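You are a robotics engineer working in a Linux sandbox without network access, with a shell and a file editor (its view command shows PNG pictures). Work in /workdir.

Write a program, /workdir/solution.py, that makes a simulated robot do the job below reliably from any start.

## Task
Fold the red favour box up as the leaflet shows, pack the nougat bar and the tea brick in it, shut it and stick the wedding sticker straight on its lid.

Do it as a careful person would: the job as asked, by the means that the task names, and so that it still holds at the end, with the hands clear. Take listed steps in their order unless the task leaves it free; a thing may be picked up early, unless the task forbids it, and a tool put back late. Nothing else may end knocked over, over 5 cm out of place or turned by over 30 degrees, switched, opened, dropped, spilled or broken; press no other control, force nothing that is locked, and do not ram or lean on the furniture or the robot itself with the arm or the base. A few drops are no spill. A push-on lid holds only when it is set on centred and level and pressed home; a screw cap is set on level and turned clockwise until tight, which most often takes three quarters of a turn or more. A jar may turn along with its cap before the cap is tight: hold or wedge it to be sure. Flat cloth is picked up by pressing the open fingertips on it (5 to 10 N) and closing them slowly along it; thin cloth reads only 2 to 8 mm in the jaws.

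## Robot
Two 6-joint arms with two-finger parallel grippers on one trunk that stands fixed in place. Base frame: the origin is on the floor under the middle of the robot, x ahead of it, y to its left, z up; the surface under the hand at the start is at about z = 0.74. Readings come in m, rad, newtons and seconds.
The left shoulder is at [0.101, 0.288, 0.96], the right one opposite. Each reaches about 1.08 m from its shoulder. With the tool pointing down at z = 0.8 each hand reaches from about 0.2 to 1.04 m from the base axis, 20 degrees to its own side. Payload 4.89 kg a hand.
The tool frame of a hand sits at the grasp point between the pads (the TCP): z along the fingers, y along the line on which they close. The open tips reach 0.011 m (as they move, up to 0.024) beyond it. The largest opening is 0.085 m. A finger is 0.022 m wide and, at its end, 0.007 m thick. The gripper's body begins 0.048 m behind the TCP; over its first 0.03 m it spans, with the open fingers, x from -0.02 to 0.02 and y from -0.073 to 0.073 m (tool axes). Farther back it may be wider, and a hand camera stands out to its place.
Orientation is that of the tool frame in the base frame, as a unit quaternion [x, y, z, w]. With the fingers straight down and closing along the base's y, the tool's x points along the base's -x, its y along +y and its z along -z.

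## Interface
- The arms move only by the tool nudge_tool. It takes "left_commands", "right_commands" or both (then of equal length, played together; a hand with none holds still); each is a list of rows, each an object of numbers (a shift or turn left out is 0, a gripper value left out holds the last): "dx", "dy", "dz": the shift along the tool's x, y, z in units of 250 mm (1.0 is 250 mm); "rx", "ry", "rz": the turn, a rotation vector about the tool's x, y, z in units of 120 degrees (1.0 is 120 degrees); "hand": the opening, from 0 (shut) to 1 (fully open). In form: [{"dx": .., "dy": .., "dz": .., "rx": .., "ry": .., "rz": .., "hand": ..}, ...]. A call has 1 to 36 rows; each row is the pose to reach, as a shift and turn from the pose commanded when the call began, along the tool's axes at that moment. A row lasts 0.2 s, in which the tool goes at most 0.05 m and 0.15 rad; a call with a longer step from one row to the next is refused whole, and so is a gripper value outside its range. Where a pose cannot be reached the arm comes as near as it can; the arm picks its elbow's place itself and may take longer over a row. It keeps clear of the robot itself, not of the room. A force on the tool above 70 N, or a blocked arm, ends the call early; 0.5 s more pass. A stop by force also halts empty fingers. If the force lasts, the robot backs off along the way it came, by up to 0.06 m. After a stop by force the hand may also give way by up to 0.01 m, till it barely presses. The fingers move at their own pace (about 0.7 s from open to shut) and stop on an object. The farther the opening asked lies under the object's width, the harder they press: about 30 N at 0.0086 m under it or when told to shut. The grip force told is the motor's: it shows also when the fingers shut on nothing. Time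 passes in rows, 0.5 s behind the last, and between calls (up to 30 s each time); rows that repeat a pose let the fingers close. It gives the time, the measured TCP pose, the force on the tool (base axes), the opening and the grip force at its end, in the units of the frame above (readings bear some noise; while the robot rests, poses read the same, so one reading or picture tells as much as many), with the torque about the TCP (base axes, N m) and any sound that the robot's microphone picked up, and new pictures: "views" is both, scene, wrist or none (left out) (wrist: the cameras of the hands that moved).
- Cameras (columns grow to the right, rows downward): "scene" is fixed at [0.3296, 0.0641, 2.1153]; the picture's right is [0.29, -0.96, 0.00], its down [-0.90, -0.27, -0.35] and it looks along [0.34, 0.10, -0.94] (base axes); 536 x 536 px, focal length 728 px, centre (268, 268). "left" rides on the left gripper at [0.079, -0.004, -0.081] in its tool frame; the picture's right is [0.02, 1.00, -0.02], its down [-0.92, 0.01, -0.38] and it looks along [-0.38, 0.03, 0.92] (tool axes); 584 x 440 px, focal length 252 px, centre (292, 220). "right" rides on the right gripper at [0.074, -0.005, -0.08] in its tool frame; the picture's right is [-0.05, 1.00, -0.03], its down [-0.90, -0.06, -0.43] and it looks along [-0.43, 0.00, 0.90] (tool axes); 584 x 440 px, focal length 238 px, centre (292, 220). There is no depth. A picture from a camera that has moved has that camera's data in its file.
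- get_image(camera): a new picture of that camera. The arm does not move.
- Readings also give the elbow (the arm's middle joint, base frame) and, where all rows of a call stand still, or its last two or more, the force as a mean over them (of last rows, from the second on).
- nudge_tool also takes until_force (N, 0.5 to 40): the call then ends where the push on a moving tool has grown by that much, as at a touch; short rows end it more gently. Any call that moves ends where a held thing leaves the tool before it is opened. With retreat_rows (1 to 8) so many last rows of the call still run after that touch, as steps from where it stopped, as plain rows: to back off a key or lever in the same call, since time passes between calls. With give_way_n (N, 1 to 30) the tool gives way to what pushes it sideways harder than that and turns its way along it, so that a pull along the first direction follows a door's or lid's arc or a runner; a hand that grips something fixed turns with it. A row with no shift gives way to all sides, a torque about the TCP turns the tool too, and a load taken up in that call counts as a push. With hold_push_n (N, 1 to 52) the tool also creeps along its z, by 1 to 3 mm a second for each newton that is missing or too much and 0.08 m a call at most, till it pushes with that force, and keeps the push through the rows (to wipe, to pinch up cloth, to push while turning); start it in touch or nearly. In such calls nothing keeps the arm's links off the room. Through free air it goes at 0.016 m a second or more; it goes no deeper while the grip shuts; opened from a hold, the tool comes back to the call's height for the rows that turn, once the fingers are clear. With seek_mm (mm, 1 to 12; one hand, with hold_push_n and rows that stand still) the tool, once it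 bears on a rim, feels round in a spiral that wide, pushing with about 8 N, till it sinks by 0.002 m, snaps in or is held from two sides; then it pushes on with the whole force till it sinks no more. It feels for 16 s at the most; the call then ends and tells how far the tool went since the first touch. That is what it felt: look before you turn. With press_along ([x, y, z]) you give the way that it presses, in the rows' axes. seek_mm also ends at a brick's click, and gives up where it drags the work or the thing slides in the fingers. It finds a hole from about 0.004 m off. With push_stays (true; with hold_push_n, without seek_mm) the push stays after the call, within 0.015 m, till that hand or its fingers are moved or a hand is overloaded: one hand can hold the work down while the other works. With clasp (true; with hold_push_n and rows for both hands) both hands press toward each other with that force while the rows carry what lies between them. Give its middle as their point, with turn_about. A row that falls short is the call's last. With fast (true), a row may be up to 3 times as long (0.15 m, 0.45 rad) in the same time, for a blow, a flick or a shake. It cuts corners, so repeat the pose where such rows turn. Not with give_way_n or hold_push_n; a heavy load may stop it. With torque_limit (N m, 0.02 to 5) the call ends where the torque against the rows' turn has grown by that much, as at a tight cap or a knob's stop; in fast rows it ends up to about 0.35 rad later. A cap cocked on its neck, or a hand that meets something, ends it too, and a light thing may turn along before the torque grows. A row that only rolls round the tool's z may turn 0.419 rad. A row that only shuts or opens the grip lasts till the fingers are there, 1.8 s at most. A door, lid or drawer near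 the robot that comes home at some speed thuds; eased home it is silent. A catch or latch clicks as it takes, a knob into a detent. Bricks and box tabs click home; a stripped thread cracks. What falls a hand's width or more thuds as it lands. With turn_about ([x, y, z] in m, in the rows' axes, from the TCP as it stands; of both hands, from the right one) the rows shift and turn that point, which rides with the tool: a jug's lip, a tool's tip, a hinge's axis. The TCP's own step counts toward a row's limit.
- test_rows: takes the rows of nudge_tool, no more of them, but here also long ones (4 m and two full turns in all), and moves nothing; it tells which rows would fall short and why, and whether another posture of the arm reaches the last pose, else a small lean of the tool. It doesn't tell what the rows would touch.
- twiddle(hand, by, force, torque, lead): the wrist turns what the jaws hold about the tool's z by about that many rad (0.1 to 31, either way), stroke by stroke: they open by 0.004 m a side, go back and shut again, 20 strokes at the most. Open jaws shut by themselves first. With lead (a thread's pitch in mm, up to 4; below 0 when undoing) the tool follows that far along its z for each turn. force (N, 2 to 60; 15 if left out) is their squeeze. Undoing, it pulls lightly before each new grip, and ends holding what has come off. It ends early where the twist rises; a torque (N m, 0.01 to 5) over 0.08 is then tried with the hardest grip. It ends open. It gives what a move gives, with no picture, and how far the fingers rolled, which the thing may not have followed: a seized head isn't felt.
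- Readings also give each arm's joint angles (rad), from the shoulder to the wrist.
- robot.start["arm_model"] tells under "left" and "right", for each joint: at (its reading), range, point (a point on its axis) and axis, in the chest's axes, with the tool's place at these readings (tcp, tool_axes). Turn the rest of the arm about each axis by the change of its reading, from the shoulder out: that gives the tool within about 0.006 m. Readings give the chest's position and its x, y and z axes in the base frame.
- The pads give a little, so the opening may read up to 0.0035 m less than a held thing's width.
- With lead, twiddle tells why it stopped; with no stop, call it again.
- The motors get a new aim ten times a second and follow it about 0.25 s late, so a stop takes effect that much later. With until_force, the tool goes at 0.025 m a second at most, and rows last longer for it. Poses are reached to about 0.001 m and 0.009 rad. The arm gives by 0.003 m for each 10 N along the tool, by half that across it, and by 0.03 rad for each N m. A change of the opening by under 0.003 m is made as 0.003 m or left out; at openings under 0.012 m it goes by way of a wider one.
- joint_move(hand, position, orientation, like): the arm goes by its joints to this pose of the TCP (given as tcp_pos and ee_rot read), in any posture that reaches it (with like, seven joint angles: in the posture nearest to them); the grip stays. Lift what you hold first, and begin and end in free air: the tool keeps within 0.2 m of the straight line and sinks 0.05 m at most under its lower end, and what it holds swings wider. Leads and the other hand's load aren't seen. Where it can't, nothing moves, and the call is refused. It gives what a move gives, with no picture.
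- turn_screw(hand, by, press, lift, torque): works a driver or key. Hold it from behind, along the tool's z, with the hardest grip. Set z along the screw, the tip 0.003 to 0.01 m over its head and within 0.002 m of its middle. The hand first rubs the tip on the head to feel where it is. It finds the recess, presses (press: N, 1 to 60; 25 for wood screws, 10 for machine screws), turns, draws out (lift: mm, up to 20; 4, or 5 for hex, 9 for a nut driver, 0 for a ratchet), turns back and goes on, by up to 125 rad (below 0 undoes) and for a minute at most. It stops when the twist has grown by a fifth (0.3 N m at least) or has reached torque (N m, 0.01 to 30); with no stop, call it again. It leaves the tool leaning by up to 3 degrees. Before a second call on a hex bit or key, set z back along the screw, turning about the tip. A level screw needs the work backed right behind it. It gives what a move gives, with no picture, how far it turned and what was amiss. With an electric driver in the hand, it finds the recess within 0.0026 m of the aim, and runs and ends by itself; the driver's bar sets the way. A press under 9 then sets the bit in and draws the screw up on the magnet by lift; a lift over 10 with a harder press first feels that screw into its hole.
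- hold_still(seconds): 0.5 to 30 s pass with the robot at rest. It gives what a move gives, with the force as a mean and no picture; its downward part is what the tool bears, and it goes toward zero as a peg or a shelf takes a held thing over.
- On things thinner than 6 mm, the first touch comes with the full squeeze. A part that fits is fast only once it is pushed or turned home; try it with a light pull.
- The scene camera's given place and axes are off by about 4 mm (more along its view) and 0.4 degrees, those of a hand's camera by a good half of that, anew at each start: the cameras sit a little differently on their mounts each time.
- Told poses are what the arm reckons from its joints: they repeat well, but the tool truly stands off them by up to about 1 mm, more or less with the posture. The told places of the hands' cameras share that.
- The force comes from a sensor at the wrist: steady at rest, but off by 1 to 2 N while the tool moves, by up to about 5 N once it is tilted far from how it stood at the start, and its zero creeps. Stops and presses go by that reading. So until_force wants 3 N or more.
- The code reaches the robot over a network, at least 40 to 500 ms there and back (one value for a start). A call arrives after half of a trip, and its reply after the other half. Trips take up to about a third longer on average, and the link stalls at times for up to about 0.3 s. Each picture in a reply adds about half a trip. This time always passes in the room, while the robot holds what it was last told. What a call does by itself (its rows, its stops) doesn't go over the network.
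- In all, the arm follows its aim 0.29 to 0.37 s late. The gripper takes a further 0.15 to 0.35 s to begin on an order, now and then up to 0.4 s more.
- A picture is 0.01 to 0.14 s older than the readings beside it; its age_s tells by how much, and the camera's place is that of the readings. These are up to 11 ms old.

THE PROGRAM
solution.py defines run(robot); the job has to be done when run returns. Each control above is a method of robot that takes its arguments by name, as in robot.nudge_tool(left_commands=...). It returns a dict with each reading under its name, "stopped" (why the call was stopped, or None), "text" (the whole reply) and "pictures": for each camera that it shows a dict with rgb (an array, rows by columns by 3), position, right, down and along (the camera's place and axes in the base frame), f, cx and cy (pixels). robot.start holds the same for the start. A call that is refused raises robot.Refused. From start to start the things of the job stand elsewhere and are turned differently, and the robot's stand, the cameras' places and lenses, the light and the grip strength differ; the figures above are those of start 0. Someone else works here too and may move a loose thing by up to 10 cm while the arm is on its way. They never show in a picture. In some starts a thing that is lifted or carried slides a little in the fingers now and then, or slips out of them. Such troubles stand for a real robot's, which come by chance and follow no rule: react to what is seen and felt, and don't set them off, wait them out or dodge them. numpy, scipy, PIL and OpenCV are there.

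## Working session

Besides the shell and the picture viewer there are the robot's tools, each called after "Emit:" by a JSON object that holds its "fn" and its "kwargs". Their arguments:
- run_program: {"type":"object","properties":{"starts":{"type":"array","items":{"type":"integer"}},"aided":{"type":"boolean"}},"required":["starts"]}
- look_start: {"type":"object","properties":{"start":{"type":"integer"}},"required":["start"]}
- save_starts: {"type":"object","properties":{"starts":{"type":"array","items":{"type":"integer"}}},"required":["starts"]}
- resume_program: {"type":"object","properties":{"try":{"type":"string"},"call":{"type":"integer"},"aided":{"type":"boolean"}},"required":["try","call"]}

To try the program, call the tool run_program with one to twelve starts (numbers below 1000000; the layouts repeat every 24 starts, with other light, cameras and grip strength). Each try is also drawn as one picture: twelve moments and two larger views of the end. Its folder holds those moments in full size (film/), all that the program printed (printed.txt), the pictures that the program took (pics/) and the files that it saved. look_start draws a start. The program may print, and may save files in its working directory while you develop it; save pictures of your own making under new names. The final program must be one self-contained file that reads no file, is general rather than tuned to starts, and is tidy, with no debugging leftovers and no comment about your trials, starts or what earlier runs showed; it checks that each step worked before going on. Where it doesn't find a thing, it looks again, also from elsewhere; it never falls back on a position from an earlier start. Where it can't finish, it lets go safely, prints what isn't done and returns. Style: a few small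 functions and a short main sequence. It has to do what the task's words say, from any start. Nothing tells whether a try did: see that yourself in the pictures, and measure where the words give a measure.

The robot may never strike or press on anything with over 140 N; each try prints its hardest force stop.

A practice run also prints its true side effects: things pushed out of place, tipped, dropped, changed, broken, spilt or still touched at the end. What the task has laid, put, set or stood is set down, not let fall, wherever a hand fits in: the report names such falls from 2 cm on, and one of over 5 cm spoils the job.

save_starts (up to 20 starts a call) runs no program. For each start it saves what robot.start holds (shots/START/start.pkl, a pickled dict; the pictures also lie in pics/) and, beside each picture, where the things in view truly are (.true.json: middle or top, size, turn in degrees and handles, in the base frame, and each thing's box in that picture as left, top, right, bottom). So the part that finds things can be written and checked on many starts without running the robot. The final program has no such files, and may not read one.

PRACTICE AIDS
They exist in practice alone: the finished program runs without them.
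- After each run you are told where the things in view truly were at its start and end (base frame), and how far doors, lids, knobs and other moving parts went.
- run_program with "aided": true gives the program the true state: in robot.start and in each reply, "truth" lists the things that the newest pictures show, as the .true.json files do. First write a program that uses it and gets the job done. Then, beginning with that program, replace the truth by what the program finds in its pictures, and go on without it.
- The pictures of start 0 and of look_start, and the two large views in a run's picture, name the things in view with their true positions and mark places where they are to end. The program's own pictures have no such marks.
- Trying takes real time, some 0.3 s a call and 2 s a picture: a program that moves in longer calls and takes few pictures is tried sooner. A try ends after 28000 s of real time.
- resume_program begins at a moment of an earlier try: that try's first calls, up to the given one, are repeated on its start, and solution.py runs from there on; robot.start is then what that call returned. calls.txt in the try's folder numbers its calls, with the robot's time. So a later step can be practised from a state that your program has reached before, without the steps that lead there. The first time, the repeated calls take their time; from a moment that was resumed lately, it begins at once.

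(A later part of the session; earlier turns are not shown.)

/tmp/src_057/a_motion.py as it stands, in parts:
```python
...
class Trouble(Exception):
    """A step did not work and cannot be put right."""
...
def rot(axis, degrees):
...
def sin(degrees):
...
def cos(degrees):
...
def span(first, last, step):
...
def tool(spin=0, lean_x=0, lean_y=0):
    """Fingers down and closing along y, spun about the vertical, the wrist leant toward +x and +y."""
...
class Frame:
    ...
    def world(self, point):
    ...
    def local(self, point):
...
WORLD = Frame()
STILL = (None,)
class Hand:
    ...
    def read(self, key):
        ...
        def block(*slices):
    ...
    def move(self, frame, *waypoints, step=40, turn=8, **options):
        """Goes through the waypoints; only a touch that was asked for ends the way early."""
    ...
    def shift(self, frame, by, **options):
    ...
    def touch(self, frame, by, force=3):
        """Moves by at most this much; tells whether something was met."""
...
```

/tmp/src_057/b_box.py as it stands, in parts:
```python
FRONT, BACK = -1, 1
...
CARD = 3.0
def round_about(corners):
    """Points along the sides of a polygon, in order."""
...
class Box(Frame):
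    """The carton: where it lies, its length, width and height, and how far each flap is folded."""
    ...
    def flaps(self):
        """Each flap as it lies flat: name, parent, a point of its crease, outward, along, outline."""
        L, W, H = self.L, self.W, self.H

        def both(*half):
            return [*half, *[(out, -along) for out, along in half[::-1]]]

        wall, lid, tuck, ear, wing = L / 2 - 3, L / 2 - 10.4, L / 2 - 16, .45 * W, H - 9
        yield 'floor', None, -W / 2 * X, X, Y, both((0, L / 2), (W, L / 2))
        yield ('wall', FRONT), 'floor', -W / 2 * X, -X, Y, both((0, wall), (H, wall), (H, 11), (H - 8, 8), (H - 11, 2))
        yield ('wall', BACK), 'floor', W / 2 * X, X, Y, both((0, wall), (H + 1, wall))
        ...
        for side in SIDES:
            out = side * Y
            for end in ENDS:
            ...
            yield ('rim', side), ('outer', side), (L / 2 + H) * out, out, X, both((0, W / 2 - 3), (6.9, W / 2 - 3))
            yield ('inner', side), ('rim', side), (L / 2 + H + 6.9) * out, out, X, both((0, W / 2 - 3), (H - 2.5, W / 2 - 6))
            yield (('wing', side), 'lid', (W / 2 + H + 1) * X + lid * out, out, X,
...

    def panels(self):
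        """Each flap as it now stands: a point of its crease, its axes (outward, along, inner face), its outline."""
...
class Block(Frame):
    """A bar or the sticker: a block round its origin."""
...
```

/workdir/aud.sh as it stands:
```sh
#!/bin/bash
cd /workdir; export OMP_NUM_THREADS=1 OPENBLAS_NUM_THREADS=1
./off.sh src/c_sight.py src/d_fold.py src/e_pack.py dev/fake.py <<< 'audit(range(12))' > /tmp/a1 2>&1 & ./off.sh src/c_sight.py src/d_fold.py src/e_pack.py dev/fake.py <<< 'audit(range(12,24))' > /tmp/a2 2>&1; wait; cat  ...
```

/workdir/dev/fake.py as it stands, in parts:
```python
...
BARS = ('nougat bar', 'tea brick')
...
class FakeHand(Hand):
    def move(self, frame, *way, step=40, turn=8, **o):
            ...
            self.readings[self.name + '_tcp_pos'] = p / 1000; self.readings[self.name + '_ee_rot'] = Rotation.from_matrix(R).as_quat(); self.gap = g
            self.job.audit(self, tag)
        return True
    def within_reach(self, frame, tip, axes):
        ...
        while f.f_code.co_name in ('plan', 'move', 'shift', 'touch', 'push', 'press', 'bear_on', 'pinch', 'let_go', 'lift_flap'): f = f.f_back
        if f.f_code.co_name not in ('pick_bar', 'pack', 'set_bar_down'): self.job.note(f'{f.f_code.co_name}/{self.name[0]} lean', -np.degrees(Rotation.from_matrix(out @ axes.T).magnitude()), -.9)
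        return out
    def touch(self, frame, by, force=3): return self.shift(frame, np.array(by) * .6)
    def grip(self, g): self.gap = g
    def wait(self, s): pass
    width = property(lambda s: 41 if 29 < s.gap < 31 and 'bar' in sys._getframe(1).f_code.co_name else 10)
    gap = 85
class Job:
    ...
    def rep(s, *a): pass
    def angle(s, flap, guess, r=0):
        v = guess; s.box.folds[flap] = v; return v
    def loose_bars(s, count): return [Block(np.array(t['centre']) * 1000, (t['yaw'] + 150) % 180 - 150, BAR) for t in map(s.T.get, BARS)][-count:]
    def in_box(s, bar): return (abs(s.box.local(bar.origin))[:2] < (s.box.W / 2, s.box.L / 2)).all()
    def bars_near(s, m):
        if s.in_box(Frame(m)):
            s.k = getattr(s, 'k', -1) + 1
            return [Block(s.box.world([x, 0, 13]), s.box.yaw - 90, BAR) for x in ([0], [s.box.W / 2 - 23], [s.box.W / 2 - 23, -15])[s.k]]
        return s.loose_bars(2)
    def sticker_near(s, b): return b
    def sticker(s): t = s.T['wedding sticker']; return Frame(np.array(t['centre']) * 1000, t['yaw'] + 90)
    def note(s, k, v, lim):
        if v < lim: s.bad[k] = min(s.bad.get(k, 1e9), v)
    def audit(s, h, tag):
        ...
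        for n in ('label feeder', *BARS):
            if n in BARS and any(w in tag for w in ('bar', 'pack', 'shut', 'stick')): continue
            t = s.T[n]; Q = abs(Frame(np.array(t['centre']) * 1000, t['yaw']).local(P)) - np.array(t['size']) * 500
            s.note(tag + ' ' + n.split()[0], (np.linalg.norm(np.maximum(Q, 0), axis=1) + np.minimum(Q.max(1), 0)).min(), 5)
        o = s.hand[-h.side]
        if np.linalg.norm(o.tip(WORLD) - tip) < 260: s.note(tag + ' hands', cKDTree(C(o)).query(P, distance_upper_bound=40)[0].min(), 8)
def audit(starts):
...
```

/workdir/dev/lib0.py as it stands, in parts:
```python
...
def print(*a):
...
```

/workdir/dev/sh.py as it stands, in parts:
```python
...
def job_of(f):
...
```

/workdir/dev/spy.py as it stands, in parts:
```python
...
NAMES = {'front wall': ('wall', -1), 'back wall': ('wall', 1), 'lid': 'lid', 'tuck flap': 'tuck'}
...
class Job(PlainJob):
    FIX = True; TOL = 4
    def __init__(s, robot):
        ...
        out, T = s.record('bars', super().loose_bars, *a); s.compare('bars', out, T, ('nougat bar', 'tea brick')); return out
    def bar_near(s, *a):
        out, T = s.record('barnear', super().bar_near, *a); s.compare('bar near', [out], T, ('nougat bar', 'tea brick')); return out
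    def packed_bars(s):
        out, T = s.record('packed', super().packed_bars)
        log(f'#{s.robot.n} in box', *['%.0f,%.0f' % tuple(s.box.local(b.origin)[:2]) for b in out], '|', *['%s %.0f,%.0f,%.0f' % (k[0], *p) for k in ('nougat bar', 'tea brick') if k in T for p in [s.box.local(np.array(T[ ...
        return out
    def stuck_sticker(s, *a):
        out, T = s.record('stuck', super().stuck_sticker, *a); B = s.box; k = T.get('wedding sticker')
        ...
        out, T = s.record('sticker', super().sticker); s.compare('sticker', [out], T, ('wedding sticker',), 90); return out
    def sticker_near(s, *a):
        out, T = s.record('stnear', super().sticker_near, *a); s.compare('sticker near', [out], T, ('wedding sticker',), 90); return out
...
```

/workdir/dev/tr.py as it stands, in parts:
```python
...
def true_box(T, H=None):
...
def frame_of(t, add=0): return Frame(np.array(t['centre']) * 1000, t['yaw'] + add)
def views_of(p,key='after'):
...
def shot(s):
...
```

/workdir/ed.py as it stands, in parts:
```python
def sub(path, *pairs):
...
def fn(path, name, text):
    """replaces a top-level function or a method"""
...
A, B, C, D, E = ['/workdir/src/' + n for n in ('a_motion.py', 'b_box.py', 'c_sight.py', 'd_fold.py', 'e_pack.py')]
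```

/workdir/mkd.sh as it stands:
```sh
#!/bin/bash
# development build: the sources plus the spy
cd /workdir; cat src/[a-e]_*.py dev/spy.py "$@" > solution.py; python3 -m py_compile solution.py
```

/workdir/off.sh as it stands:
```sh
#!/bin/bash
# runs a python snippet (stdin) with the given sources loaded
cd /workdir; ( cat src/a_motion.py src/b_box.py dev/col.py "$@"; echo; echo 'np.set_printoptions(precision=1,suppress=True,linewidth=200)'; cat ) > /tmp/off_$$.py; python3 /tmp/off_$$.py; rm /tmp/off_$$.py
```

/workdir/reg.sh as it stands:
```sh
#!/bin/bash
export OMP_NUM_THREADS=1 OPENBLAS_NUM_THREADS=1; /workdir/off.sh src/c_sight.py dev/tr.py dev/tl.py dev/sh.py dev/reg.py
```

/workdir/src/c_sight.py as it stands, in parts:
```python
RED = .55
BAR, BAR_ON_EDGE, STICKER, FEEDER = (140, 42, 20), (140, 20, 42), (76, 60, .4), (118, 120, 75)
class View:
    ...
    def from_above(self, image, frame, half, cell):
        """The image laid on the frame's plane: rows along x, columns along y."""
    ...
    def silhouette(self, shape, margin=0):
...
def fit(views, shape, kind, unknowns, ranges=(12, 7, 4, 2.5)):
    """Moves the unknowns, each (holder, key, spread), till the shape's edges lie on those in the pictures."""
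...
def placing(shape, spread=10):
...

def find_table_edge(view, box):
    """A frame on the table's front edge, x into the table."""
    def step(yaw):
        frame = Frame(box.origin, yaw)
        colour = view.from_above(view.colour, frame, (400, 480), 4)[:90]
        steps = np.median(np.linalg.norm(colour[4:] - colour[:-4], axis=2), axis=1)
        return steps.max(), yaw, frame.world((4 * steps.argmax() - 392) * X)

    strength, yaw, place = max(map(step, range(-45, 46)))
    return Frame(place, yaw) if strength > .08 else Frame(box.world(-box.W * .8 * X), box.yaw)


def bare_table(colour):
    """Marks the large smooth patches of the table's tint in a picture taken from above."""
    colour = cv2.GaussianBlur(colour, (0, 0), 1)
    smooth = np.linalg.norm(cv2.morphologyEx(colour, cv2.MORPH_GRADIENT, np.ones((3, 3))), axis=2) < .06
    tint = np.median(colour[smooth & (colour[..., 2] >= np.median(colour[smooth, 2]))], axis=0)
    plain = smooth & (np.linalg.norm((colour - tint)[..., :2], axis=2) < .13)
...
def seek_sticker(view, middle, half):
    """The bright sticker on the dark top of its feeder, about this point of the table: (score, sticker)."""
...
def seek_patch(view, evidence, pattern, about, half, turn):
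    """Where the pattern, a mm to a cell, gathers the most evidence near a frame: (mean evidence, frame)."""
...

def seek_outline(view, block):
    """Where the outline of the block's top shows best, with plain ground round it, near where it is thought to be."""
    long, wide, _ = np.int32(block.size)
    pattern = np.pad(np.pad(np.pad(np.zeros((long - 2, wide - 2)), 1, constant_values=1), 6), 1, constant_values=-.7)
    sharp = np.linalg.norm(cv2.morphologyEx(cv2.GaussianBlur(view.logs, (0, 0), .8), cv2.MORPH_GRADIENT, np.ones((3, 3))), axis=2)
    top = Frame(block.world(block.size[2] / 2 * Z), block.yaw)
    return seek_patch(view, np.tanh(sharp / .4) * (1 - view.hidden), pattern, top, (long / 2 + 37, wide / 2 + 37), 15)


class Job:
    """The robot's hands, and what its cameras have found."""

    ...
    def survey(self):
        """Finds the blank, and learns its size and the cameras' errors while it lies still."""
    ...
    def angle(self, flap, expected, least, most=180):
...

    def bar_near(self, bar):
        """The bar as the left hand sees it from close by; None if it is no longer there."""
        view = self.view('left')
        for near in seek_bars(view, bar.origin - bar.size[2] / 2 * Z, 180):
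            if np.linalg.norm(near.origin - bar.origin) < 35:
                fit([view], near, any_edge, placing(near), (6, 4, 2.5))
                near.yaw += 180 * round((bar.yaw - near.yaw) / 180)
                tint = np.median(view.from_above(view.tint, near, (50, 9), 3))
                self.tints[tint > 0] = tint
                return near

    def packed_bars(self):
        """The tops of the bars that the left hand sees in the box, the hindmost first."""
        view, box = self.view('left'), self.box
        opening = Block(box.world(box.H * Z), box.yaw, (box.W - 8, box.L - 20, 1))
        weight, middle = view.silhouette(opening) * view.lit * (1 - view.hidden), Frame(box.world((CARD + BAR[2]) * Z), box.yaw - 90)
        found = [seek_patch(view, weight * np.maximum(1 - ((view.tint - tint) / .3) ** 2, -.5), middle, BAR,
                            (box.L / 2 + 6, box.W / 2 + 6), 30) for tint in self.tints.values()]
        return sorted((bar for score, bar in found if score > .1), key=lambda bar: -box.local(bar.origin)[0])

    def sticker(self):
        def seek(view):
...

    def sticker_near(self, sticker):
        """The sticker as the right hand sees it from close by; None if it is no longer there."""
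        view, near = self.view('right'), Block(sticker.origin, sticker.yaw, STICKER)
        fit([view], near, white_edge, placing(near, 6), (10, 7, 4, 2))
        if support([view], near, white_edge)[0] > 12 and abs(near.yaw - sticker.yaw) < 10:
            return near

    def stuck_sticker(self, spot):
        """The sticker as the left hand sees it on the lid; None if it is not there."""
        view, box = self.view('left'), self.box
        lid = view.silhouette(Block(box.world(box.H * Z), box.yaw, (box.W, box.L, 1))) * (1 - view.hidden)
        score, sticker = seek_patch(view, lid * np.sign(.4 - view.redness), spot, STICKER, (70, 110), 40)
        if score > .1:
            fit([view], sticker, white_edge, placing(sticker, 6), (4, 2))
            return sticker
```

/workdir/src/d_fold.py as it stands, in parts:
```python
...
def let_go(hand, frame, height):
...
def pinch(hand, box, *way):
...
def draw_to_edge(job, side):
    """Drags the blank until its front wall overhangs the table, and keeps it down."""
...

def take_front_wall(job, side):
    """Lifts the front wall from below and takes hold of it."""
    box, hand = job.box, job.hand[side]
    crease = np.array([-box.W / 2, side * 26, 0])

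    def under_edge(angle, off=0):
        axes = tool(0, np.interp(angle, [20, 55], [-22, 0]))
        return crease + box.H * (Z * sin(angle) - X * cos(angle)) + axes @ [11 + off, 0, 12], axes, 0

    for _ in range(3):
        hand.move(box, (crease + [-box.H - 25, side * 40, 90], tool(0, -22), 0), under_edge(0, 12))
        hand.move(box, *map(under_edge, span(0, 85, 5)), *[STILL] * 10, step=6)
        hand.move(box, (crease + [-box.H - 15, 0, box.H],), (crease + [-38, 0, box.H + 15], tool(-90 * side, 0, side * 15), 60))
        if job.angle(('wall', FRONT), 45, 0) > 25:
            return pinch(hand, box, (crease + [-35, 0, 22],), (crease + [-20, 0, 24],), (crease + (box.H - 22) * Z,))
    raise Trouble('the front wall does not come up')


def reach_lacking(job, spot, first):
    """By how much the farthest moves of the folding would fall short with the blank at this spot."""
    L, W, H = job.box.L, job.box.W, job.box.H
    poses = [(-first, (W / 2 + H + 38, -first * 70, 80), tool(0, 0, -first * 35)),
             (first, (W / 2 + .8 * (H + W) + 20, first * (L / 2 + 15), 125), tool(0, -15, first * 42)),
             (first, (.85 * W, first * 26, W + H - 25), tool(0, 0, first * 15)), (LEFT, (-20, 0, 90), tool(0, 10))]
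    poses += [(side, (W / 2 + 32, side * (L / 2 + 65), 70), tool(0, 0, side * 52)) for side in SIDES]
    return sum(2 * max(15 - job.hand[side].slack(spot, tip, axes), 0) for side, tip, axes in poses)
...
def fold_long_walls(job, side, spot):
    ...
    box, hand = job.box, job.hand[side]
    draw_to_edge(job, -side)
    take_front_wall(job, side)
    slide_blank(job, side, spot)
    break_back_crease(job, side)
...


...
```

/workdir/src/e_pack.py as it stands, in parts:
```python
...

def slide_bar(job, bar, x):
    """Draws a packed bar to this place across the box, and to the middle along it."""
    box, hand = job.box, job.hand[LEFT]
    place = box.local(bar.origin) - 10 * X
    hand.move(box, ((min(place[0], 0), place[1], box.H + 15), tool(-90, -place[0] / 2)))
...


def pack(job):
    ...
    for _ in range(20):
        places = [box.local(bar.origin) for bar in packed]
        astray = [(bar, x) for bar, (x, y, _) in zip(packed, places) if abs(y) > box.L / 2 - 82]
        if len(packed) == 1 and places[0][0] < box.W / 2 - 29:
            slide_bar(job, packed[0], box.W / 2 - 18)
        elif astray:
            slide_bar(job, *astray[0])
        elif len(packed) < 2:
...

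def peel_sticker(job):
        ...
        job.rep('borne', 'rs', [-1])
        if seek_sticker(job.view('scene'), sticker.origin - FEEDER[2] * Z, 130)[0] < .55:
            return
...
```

```bash
cd /workdir && python3 - <<'E'
from ed import *
fn(C,'seek_outline','''
def seek_outline(view, block):
    """A copy of the block, put where the outline of its top shows; None if it does not show near its place."""
    long, wide, high = block.size
    pattern = np.pad(np.pad(np.pad(np.zeros((int(long) - 2, int(wide) - 2)), 1, constant_values=1), 6), 1, constant_values=-.7)
    sharp = np.linalg.norm(cv2.morphologyEx(cv2.GaussianBlur(view.logs, (0, 0), .8), cv2.MORPH_GRADIENT, np.ones((3, 3))), axis=2)
    score, top = seek_patch(view, np.tanh(sharp / .4) * (1 - view.hidden), pattern, Frame(block.world(high / 2 * Z), block.yaw),
                            (long / 2 + 80, wide / 2 + 62), 36)
    if score > .25 and np.hypot(*block.local(top.origin)[:2]) < 22 and abs(top.yaw - block.yaw) < 13:
        return Block(top.world(-high / 2 * Z), top.yaw, block.size)
''')
fn(C,'bar_near','''
    def bar_near(self, bar):
        """The bar as the left hand sees it from close by; None if it is no longer there."""
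        view = self.view('left')
        bar = seek_outline(view, bar)
        if bar:
            tints, lit = (view.from_above(image, bar, (60, 9), 3) for image in (view.tint, view.logs.max(2)))
            tint = np.median(tints[lit >= np.median(lit)])
            self.tints[tint > .12] = tint
        return bar
''')
fn(C,'sticker_near','''
    def sticker_near(self, sticker):
        """The sticker as the right hand sees it from close by; None if it is no longer there."""
        view = self.view('right')
        sticker = seek_outline(view, sticker)
        if sticker:
            fit([view], sticker, white_edge, placing(sticker, 6), (4, 2, 2))
        return sticker
''')
fn(C, 'packed_bars', '''
    def packed_bars(self):
        """The middles of the tops of the bars that the left hand sees in the box, the hindmost first."""
        view, box = self.view('left'), self.box
        opening = Block(box.world(box.H * Z), box.yaw, (box.W - 8, box.L - 20, 1))
        weight, middle = view.silhouette(opening) * view.lit * (1 - view.hidden), Frame(box.world((CARD + BAR[2]) * Z), box.yaw - 90)
        found = [seek_patch(view, weight * np.maximum(1 - ((view.tint - tint) / .3) ** 2, -.5), np.ones(BAR[:2]), middle,
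                            (box.L / 2 + 6, box.W / 2 + 6), 30) for tint in self.tints.values()]
        return sorted((box.local(top.origin) for score, top in found if score > .1), key=lambda place: -place[0])
''')
fn(C,'stuck_sticker','''
    def stuck_sticker(self, spot):
        """The sticker as the left hand sees it on the lid; None if it is not there."""
        view, box = self.view('left'), self.box
        lid = view.silhouette(Block(box.world(box.H * Z), box.yaw, (box.W, box.L, 1))) * view.lit * (1 - view.hidden)
        score, top = seek_patch(view, lid * np.sign(.5 - view.tint), np.ones(STICKER[:2]), spot, (70, 110), 45)
        if score > .1:
            sticker = Block(top.origin, top.yaw, STICKER)
            fit([view], sticker, white_edge, placing(sticker, 6), (4, 2, 2))
            return sticker

    def on_feeder(self, sticker):
        score, seen = seek_sticker(self.view('scene'), sticker.origin - FEEDER[2] * Z, 130)
        return score > .55 and np.linalg.norm(seen.origin - sticker.origin) < 10 and abs(seen.yaw - sticker.yaw) < 8
''')
sub(E,"""        if seek_sticker(job.view('scene'), sticker.origin - FEEDER[2] * Z, 130)[0] < .55:""","        if not job.on_feeder(sticker):",
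"def slide_bar(job, bar, x):","def slide_bar(job, middle, x):","place = box.local(bar.origin) - 10 * X","place = middle - 10 * X",
"""        places = [box.local(bar.origin) for bar in packed]
        astray = [(bar, x) for bar, (x, y, _) in zip(packed, places) if abs(y) > box.L / 2 - 82]
        if len(packed) == 1 and places[0][0]""","""        astray = [place for place in packed if abs(place[1]) > box.L / 2 - 82]
        if len(packed) == 1 and packed[0][0]""","slide_bar(job, *astray[0])","slide_bar(job, astray[0], astray[0][0])")
sub('dev/spy.py',"tuple(s.box.local(b.origin)[:2]) for b in out], '|'","tuple(b[:2]) for b in out], '|'")
E
./reg.sh <<'E'
fs=sorted(glob.glob('runs/059*/*barnear.pkl'))+['runs/057_start4/0385_barnear.pkl','runs/057_start4/0412_barnear.pkl','runs/057_start5/0374_barnear.pkl','runs/049_start8/0369_barnear.pkl','runs/049_start8/0403_barnear.pkl']+sorted(glob.glob('runs/*/*stnear.pkl'))
rng=np.random.default_rng(0); ims=[]; last=None
for f in fs:
    j,p=job_of(f); st='stnear' in f; tip=p['hands'][1][0]; j.tints={}
    if st and ('wedding sticker' not in p['T'] or p['T']['wedding sticker']['tilt']>9 or '18/01' in f): continue
    t=p['T']['wedding sticker'] if st else min((p['T'][k] for k in ('nougat bar','tea brick') if k in p['T']),key=lambda t:np.linalg.norm(np.array(t['centre'])*1000-tip))
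    if t['centre']==last: continue
    last=t['centre']; S=STICKER if st else BAR; g=j.sticker_near if st else j.bar_near
    F=frame_of(t,90*st); F.yaw=(F.yaw+150)%180-150
    b=g(Block(F.world([*rng.uniform(-8,8,2),0]),F.yaw+rng.uniform(-7,7),S)); o=0; ti=['%.2f'%x for x in j.tints.values()]
    for k in range(20):
        a=rng.uniform(0,360); b2=g(Block(F.world(rot(Z,a)@X*rng.uniform(20,100)),F.yaw+rng.uniform(-25,25),S))
        o+=bool(b2 and (np.linalg.norm(F.local(b2.origin)[:2])>6 or abs(b2.yaw-F.yaw)>4))
    print(f[5:-12],t['name'][0],F.local(b.origin)[:2],round(b.yaw-F.yaw,1),o,*ti,end=' ; ')
print()
for f in sorted(glob.glob('runs/059_start6/*.pkl')):
    p=pickle.load(open(f,'rb')); print(f[-17:-4].split('/')[-1],p['T'].get('red favour box',{}).get('yaw'),end='; ')
E
```

```text
059_start1/0045 n [-1.3 -0.2] -0.4 0 0.39 ; 059_start1/0062 t [-1.2 -0.7] -0.6 0 -0.19 ; 059_start18/0026 n [-1.3  0. ] 0.7 0 0.44 ; 059_start18/0072 t [0.7 0.6] 0.4 0 -0.09 ; 059_start2/0026 n [-1.5  0.8] 1.3 0 0.31 ; 059_start2/0051 t [0.5 0.1] -0.1 0 -0.14 ; 059_start22/0036 n [-2.2  0.3] -0.4 0 0.44 ; 059_start22/0075 t [0.7 0.1] 0.9 0 0.05 ; 059_start6/0040 n [-0.3  0.2] 0.1 0 0.35 ; 059_start6/0072 t [0.2 0.5] 0.8 0 -0.09 ; 059_start9/0036 n [-1.2  0.5] -0.6 0 0.43 ; 059_start9/0049 t [ 0.1 -0.1] -0.2 0 -0.03 ; 057_start4/0385 n [-2.  -0.3] 0.3 0 0.32 ; 057_start4/0412 t [ 0.6 -0.3] 0.4 0 -0.20 ; 057_start5/0374 n [-0.5 -0.1] 1.1 0 0.46 ; 049_start8/0369 n [-2.8 -0.4] 0.0 0 0.33 ; 049_start8/0403 t [-1.7 -0.2] -0.1 0 -0.18 ; 050_start8/046 w [0.4 0.6] 0.1 0 ; 057_start4/048 w [2.1 0.5] 0.5 0 ; 059_start1/007 w [1.8 0.4] 0.9 0 ; 059_start18/009 w [1.4 0.2] 0.4 0 ; 059_start2/006 w [0.9 0.7] 0.2 0 ; 059_start22/010 w [-0.7 -0.2] 0.6 0 ; 059_start6/010 w [0.5 0. ] 1.0 1 ; 059_start9/009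 w [1.  0.3] 0.3 0 ; 
0021_survey -117.0; 0023_bars -117.0; 0037_bars -117.0; 0040_barnear -117.0; 0054_bars -117.0; 0069_bars -102.0; 0072_barnear -102.0; 0080_bars -102.0; 0083_barnear -102.0; 0091_bars -102.0; 0094_barnear -102.0; 0105_sticker -101.0; 0107_stnear -101.0; 0115_rep -101.0; 
```

```bash
cd /workdir && python3 - <<'E'
from ed import *
sub(C,"(view.from_above(image, bar, (60, 9), 3) for image in (view.tint, view.logs.max(2)))","(view.from_above(image, bar, (64, 15), 2) for image in (view.tint, view.lit))")
E
./reg.sh <<'E'
import collections
D=collections.defaultdict(list)
for f in sorted(glob.glob('runs/059*/*survey.pkl')+glob.glob('runs/057_start[45]/*survey.pkl')+glob.glob('runs/044*/*survey.pkl')):
    p=pickle.load(open(f,'rb')); T=p['T']; B=Box(Z,0,Z); vars(B).update(p['after']['box']); P=B.panels(); tb=true_box(T)
    for k,n in NAMES.items():
        if k in T:
            pl,ax,_=P[n]; q=tb.local(np.array(T[k]['pivot'])*1000); c=tb.local(np.array(T[k]['centre'])*1000)
            D[k.replace('left ','').replace('right ','')].append(((pl-q)@ax[0], (tb.panels()[n][0]-q)@ax[0], P[n][2][:,0].max()-2*(c-q)@ax[0]))
for k,v in D.items(): print(k,np.mean(v,0),np.std(v,0))
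E
```

```text
front wall [ 0.3 -0.   0.2] [0.3 0.3 0.7]
back wall [-0.  -0.3 -0.1] [0.3 0.4 0.6]
lid [0.7 0.7 0. ] [0.3 0.5 1.2]
front ear [ 1.  -0.1  1.2] [0.4 0.4 0.8]
back ear [ 1.  -0.1  1.2] [0.4 0.5 0.8]
outer wall [ 1.  -0.1 -0.7] [0.4 0.4 0.7]
wall top [ 0.7 -0.1 -0.4] [0.5 0.5 1. ]
inner wall [ 0.8 -0.  -2. ] [0.4 0.4 0.9]
lid wing [1.8 0.7 7.5] [0.6 0.5 1.1]
```

```bash
cd /workdir && ./reg.sh <<'E'
class B2(Box):
    def flaps(s):
        for n,pa,c,o,a,ol in super().flaps():
            k=n if isinstance(n,str) else n[0]; ol=np.array(ol,float)
            if k in('inner','ear','wing','tuck') or n==('wall',-1): ol[:,0]*=1+s.d[k]/ol[:,0].max()
            if k in('tuck','outer','inner'): ol[:,1]*=1+s.d[k+'W']/ol[:,1].max()
            yield n,pa,c,o,a,ol
R=[]
for f in sorted(glob.glob('runs/059*/*survey.pkl')+glob.glob('runs/057_start[45]/*survey.pkl')+glob.glob('runs/044*/*survey.pkl')):
    p=pickle.load(open(f,'rb')); T=p['T']; V=views_of(p)[-1:]+[v for v,c in zip(views_of(p),p['pics']) if c['camera']!='scene'][-4:]; tb=true_box(T); a=p['after']['box']
    B=B2(a['origin'],a['yaw'],(tb.L,tb.W,tb.H)); B.d={k:0. for k in('inner','ear','wing','tuck','wall','tuckW','outerW','innerW')}
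    cams=[(e,k,(.4,.4,.4,4,4,8)[k]*(1 if n=='scene' else .6)) for n,e in p['after']['errors'].items() for k in range(6)]
    for e in p['after']['errors'].values(): e*=0
    fit(V,B,red_edge,placing(B)+[(B.d,k,5) for k in B.d]+cams,(20,12,7,4,2.5,2.5))
    R.append([*B.d.values(),*[e[5] for e in p['after']['errors'].values()]])
print(list(B.d)); print(np.mean(R,0),np.std(R,0))
E
```

```text
['inner', 'ear', 'wing', 'tuck', 'wall', 'tuckW', 'outerW', 'innerW']
[ 0.6  1.4  3.4 -0.1  0.1  0.3  0.2  0.4  0.8 -0.1 -0.6] [0.4 0.4 0.6 0.8 0.3 0.3 0.2 0.2 3.  2.3 3.6]
```

```bash
cd /workdir && python3 - <<'E'
from ed import *
sub(B,"L / 2 - 3, L / 2 - 10.4, L / 2 - 16, .45 * W, H - 9","L / 2 - 3, L / 2 - 11, L / 2 - 15.7, .45 * W + 1.4, H - 5","(H - 2.5, W / 2 - 6)","(H - 1.9, W / 2 - 5.5)")
fn(D,'take_front_wall','''
def take_front_wall(job, side):
    """Lifts the front wall from below, where it overhangs the table, and takes hold of it."""
    box, hand = job.box, job.hand[side]
    crease = np.array([-box.W / 2, side * 26, 0])

    def under_edge(angle, off=0):
        axes = tool(0, np.interp(angle, [20, 55], [-22, 0]))
        return crease + box.H * (Z * sin(angle) - X * cos(angle)) + axes @ [11 + off, 0, 12], axes, 0

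    draw_to_edge(job, -side)
    for _ in range(5):
        hand.move(box, (crease + [-box.H - 25, side * 40, 90], tool(0, -22), 0), (under_edge(0, 12)[0] + 22 * Z,))
        if hand.touch(box, -22 * Z, 8):
            hand.shift(box, [-60, 0, 60])
            job.edge.origin = job.edge.world(-15 * X)
            let_go(job.hand[-side], box, 30)
            draw_to_edge(job, -side)
            continue
        hand.move(box, *map(under_edge, span(0, 85, 5)), *[STILL] * 10, step=6)
        hand.move(box, (crease + [-box.H - 15, 0, box.H],), (crease + [-38, 0, box.H + 15], tool(-90 * side, 0, side * 15), 60))
        if job.angle(('wall', FRONT), 45, 0) > 25:
            return pinch(hand, box, (crease + [-35, 0, 22],), (crease + [-20, 0, 24],), (crease + (box.H - 22) * Z,))
    raise Trouble('the front wall does not come up')
''')
sub(D,"    draw_to_edge(job, -side)\n    take_front_wall(job, side)\n","    take_front_wall(job, side)\n")
E
./reg.sh <<'E'
R=[]; ims=[]
for f in sorted(glob.glob('runs/059*/*survey.pkl')+glob.glob('runs/057_start[45]/*survey.pkl')+glob.glob('runs/044*/*survey.pkl')):
    p=pickle.load(open(f,'rb')); T=p['T']; V=views_of(p)[-1:]+[v for v,c in zip(views_of(p),p['pics']) if c['camera']!='scene'][-4:]; tb=true_box(T); a=p['after']['box']
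    B=Box(a['origin'],a['yaw'],(a['L'],a['W'],a['H']))
    cams=[(e,k,(.4,.4,.4,4,4,8)[k]*(1 if n=='scene' else .6)) for n,e in p['after']['errors'].items() for k in range(6)]
    for e in p['after']['errors'].values(): e*=0
    fit(V,B,red_edge,placing(B)+[(vars(B),k,8) for k in 'LWH']+cams,(20,12,7,4,2.5,2.5))
    R.append([B.L-tb.L,B.W-tb.W,B.H-tb.H])
print(np.mean(R,0),np.std(R,0))
print(tool(0,-22)@[23,0,12], tool(0,-22)@[11,0,12])
for s in range(24):
    v,T,st=shot(s); tb=true_box(T); e=find_table_edge(v,tb)
    im=v.from_above(v.rgb[...,::-1].copy(),e,(50,380),2)[::-1,::-1].copy(); im[25,::8]=(0,255,0); ims.append(np.pad(im,((1,1),(2,2),(0,0))))
cv2.imwrite('v/a.png',np.vstack([np.hstack(ims[i:i+3]) for i in range(0,24,3)]))
E
```

```text
[ 0.2  0.3 -0.1] [0.5 0.6 0.3]
[-16.8   0.  -19.7] [ -5.7   0.  -15.2]
```

View /workdir/v/a.png

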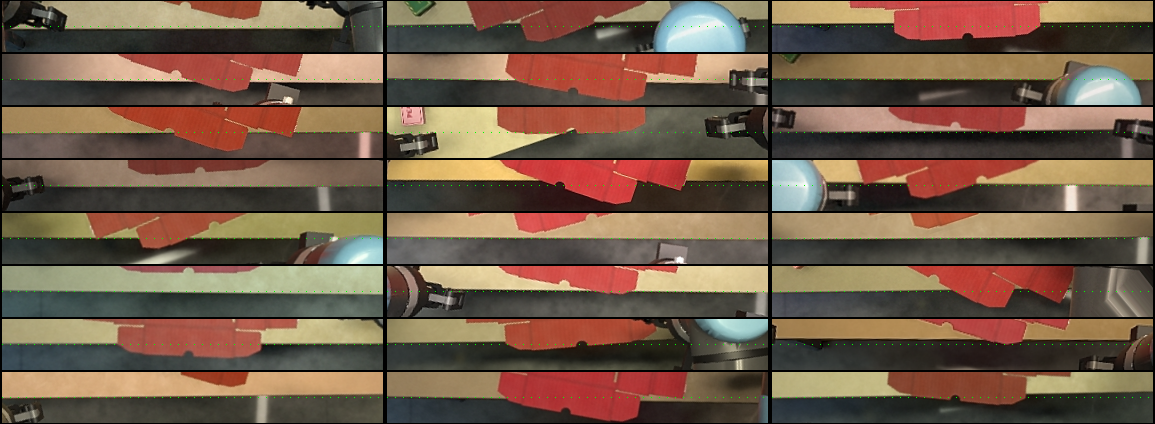

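```bash
cd /workdir && python3 - <<'E'
from ed import *
fn(C,'find_table_edge','''
def find_table_edge(view, box):
    """A frame on the table's front edge, x into the table: the longest straight line at which its tint ends."""
    def step(yaw):
        frame = Frame(box.origin, yaw)
        colour = view.from_above(view.colour, frame, (300, 420), 2)[:135]
        inner, outer = colour[4:], colour[:-4]
        sharp = np.minimum(np.linalg.norm(inner - outer, axis=2), .2) * (inner[..., 2] > outer[..., 2])
        steps = (sharp * np.exp(-np.linalg.norm(inner[..., :2] - tint, axis=2) / .4) * (outer[..., 0] < RED)).mean(1)
        steps = np.convolve(steps, [1, 2, 1], 'same')
        return steps.max(), yaw, frame.world((2 * steps.argmax() - 296) * X)

    ground = view.from_above(view.colour, Frame(box.world(150 * X), box.yaw), (150, 330), 6)
    tint = np.median(ground[ground[..., 0] < RED], axis=0)[:2]
    _, yaw, place = max(map(step, span(-45, 45, .5)))
    return Frame(place, yaw)
''')
E
./reg.sh <<'E'
ims=[]; Es=[]
for s in range(40):
    v,T,st=shot(s); tb=true_box(T); e=find_table_edge(v,tb); Es.append(e)
    if s>=24: print('%.0f/%.1f'%(Es[s-24].local(e.origin)[0],e.yaw-Es[s-24].yaw),end=' '); continue
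    im=v.from_above(v.rgb[...,::-1].copy(),e,(50,380),2)[::-1,::-1].copy(); im=np.uint8(255*(im/255)**.6); im[25,::8]=(0,255,0); ims.append(np.pad(im,((1,1),(2,2),(0,0))))
for f in sorted(glob.glob('runs/059*/*survey.pkl')+glob.glob('runs/057_start[45]/*survey.pkl')+glob.glob('runs/044*/*survey.pkl')):
    j,p=job_of(f); e=find_table_edge(j.view('scene'),j.box); s=int(f.split('start')[1].split('/')[0]); print('%.0f/%.1f'%(Es[s].local(e.origin)[0],e.yaw-Es[s].yaw),end=' ')
cv2.imwrite('v/a.png',np.vstack([np.hstack(ims[i:i+3]) for i in range(0,24,3)]))
E
```

```text
16/0.0 10/-0.5 10/0.0 -12/0.0 -6/-0.5 -2/-0.5 -4/-0.5 -12/0.0 -4/0.5 -10/0.0 2/-0.5 -2/0.0 0/0.0 4/-0.5 -6/1.0 10/-1.0 2/0.5 0/0.0 -7/0.0 4/0.0 8/0.0 4/0.0 -0/0.0 -2/0.0 -4/0.0 
```

View /workdir/v/a.png

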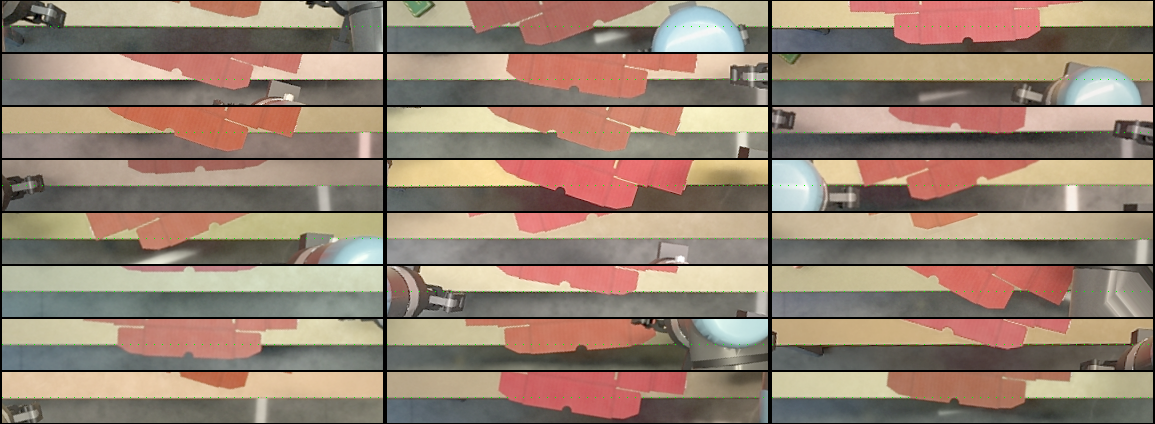

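```bash
cd /workdir && python3 - <<'E'
from ed import *
sub(D,"(under_edge(0, 12)[0] + 22 * Z,))\n        if hand.touch(box, -22 * Z, 8):","(under_edge(0, 12)[0] + 34 * Z,))\n        if hand.move(box, under_edge(0, 12), step=5, until_force=8):")
s=open('dev/fake.py').read()
a=s.index("    def loose_bars"); b=s.index("    def sticker_near")
s=s[:a]+'''    def loose_bars(s, count): return [Block(np.array(t['centre']) * 1000, (t['yaw'] + 150) % 180 - 150, BAR) for t in map(s.T.get, BARS)][-count:]
    def bar_near(s, b): return b
    def on_feeder(s, b): return False
    def stuck_sticker(s, b): return b
    def park(s):
        for side, hand in s.hand.items(): hand.move(WORLD, ((400, side * 400, 960), tool(), 85))
    def packed_bars(s):
        s.k = getattr(s, 'k', -1) + 1
        return [np.array([x, 0, 23.]) for x in ([0], [s.box.W / 2 - 23], [s.box.W / 2 - 23, -15])[s.k]]
'''+s[b:]
s=s.replace("            self.job.audit(self, tag)\n        return True","            self.job.audit(self, tag)\n        return 'until_force' not in o")
s=s.replace("return self.shift(frame, np.array(by) * .6)","return self.shift(frame, np.array(by) * .6) and 'pick' not in sys._getframe(1).f_code.co_name")
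s=s.replace("29 < s.gap < 31","37 < s.gap < 39").replace("def angle(s, flap, guess, r=0)","def angle(s, flap, guess, r=0, m=0)").replace("not in ('pick_bar', 'pack', 'set_bar_down')","not in ('pick_bar', 'pack', 'drag')")
s=s.replace("        o = s.hand[-h.side]\n","""        if any(w in tag for w in ('pick_bar', 'pack', 'set_bar', 'drag')) and h.side == 1:
            b = s.box; F = Box(b.origin, b.yaw, (b.L, b.W, b.H), {('wall', 1): 90, 'lid': -36, 'tuck': 60, ('wing', 1): 90, ('wing', -1): 90}); Pn = F.panels()
            Q = np.concatenate([round_about(F.world(Pn[k][0] + Pn[k][2] @ Pn[k][1][:2])) for k in ('lid', 'tuck', ('wing', 1))])
            s.note(tag + ' lid', cKDTree(P).query(Q)[0].min(), 14)
        o = s.hand[-h.side]
""").replace("('bar', 'pack', 'shut', 'stick')","('bar', 'pack', 'shut', 'stick', 'drag')")
s+='''
_way_out = way_out
def way_out(job, bar, others):
    sh = _way_out(job, bar, others); t = job.T[BARS[1 - len(others)]]; t['centre'] = np.array(t['centre']) + sh / 1000
    if sh.any(): job.o += ' drag%.0f,%.0f' % tuple(sh[:2])
    return sh
'''
open('dev/fake.py','w').write(s)
E
time ./aud.sh
```

```text
0 (713,193,-1)d86 (638,175,10) 
1 (739,-200,6)d38 drag-135,36 (741,-139,-2) bars -5; raise_outer_wall/l tea -10; stick_on/l lean -4
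2 (723,-143,-9)d0 drag-139,80 (744,-86,-5) raise_back_wall/l lean -2
3 (701,154,-2)d41 (669,192,2) drag -9
4 (708,-110,-8)d3 (710,-110,-2) sweep_back_ear/l nougat 3; drag/l lid 12; set_bar_down/l lid 12
5 (770,246,18)d102 (687,210,5) draw_to_edge/r lean -5
6 (763,-91,-27)d28 drag-71,71 drag-104,60 (739,-133,-2) edge 27; stick_on/l lean -4
7 (735,-68,-7)d21 (723,-70,8) 
8 (718,135,4)d33 (694,131,4) sweep_back_ear/l tea 3; drag/l lid 13; set_bar_down/l lid 12
9 (740,-143,-7)d47 drag-85,85 (702,-90,-8) 
10 (727,-5,-18)d19 (728,-5,-8) 
11 (747,-36,19)d35 drag-42,42 (725,39,6) drag -9; bars -10
12 (751,62,27)d53 (716,74,2) 
13 (739,126,23)d71 (676,118,10) drag -6
14 (761,-74,13)d78 (703,-38,-2) 
15 (763,123,6)d62 (699,116,6) raise_outer_wall/l tea 4
16 (708,178,1)d32 (687,220,4) 
17 (728,-194,-39)d62 drag-52,30 (690,-172,-8) draw_to_edge/l lean -5
18 (739,118,-8)d6 drag-97,26 (736,103,-8) drag -16; sweep_back_ear/l nougat 3
19 (718,87,16)d10 (713,117,2) 
20 (735,100,-12)d50 (698,97,2) 
21 (763,-1,-31)d82 drag-116,31 (695,17,-14) 
22 (730,-22,-11)d0 drag-28,28 drag-87,50 (740,-22,-8) 
23 (755,-2,-20)d9 drag-97,26 (746,46,-10) bars -7; edge 23; sweep_back_ear/l tea 3
real	1m17.206s
user	2m25.499s
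sys	0m7.593s
```

```bash
cd /workdir && sed -i 's/FIX = True; TOL = 4/FIX = False; TOL = 6/' dev/spy.py && ./mkd.sh
```

```text
(no output)
```

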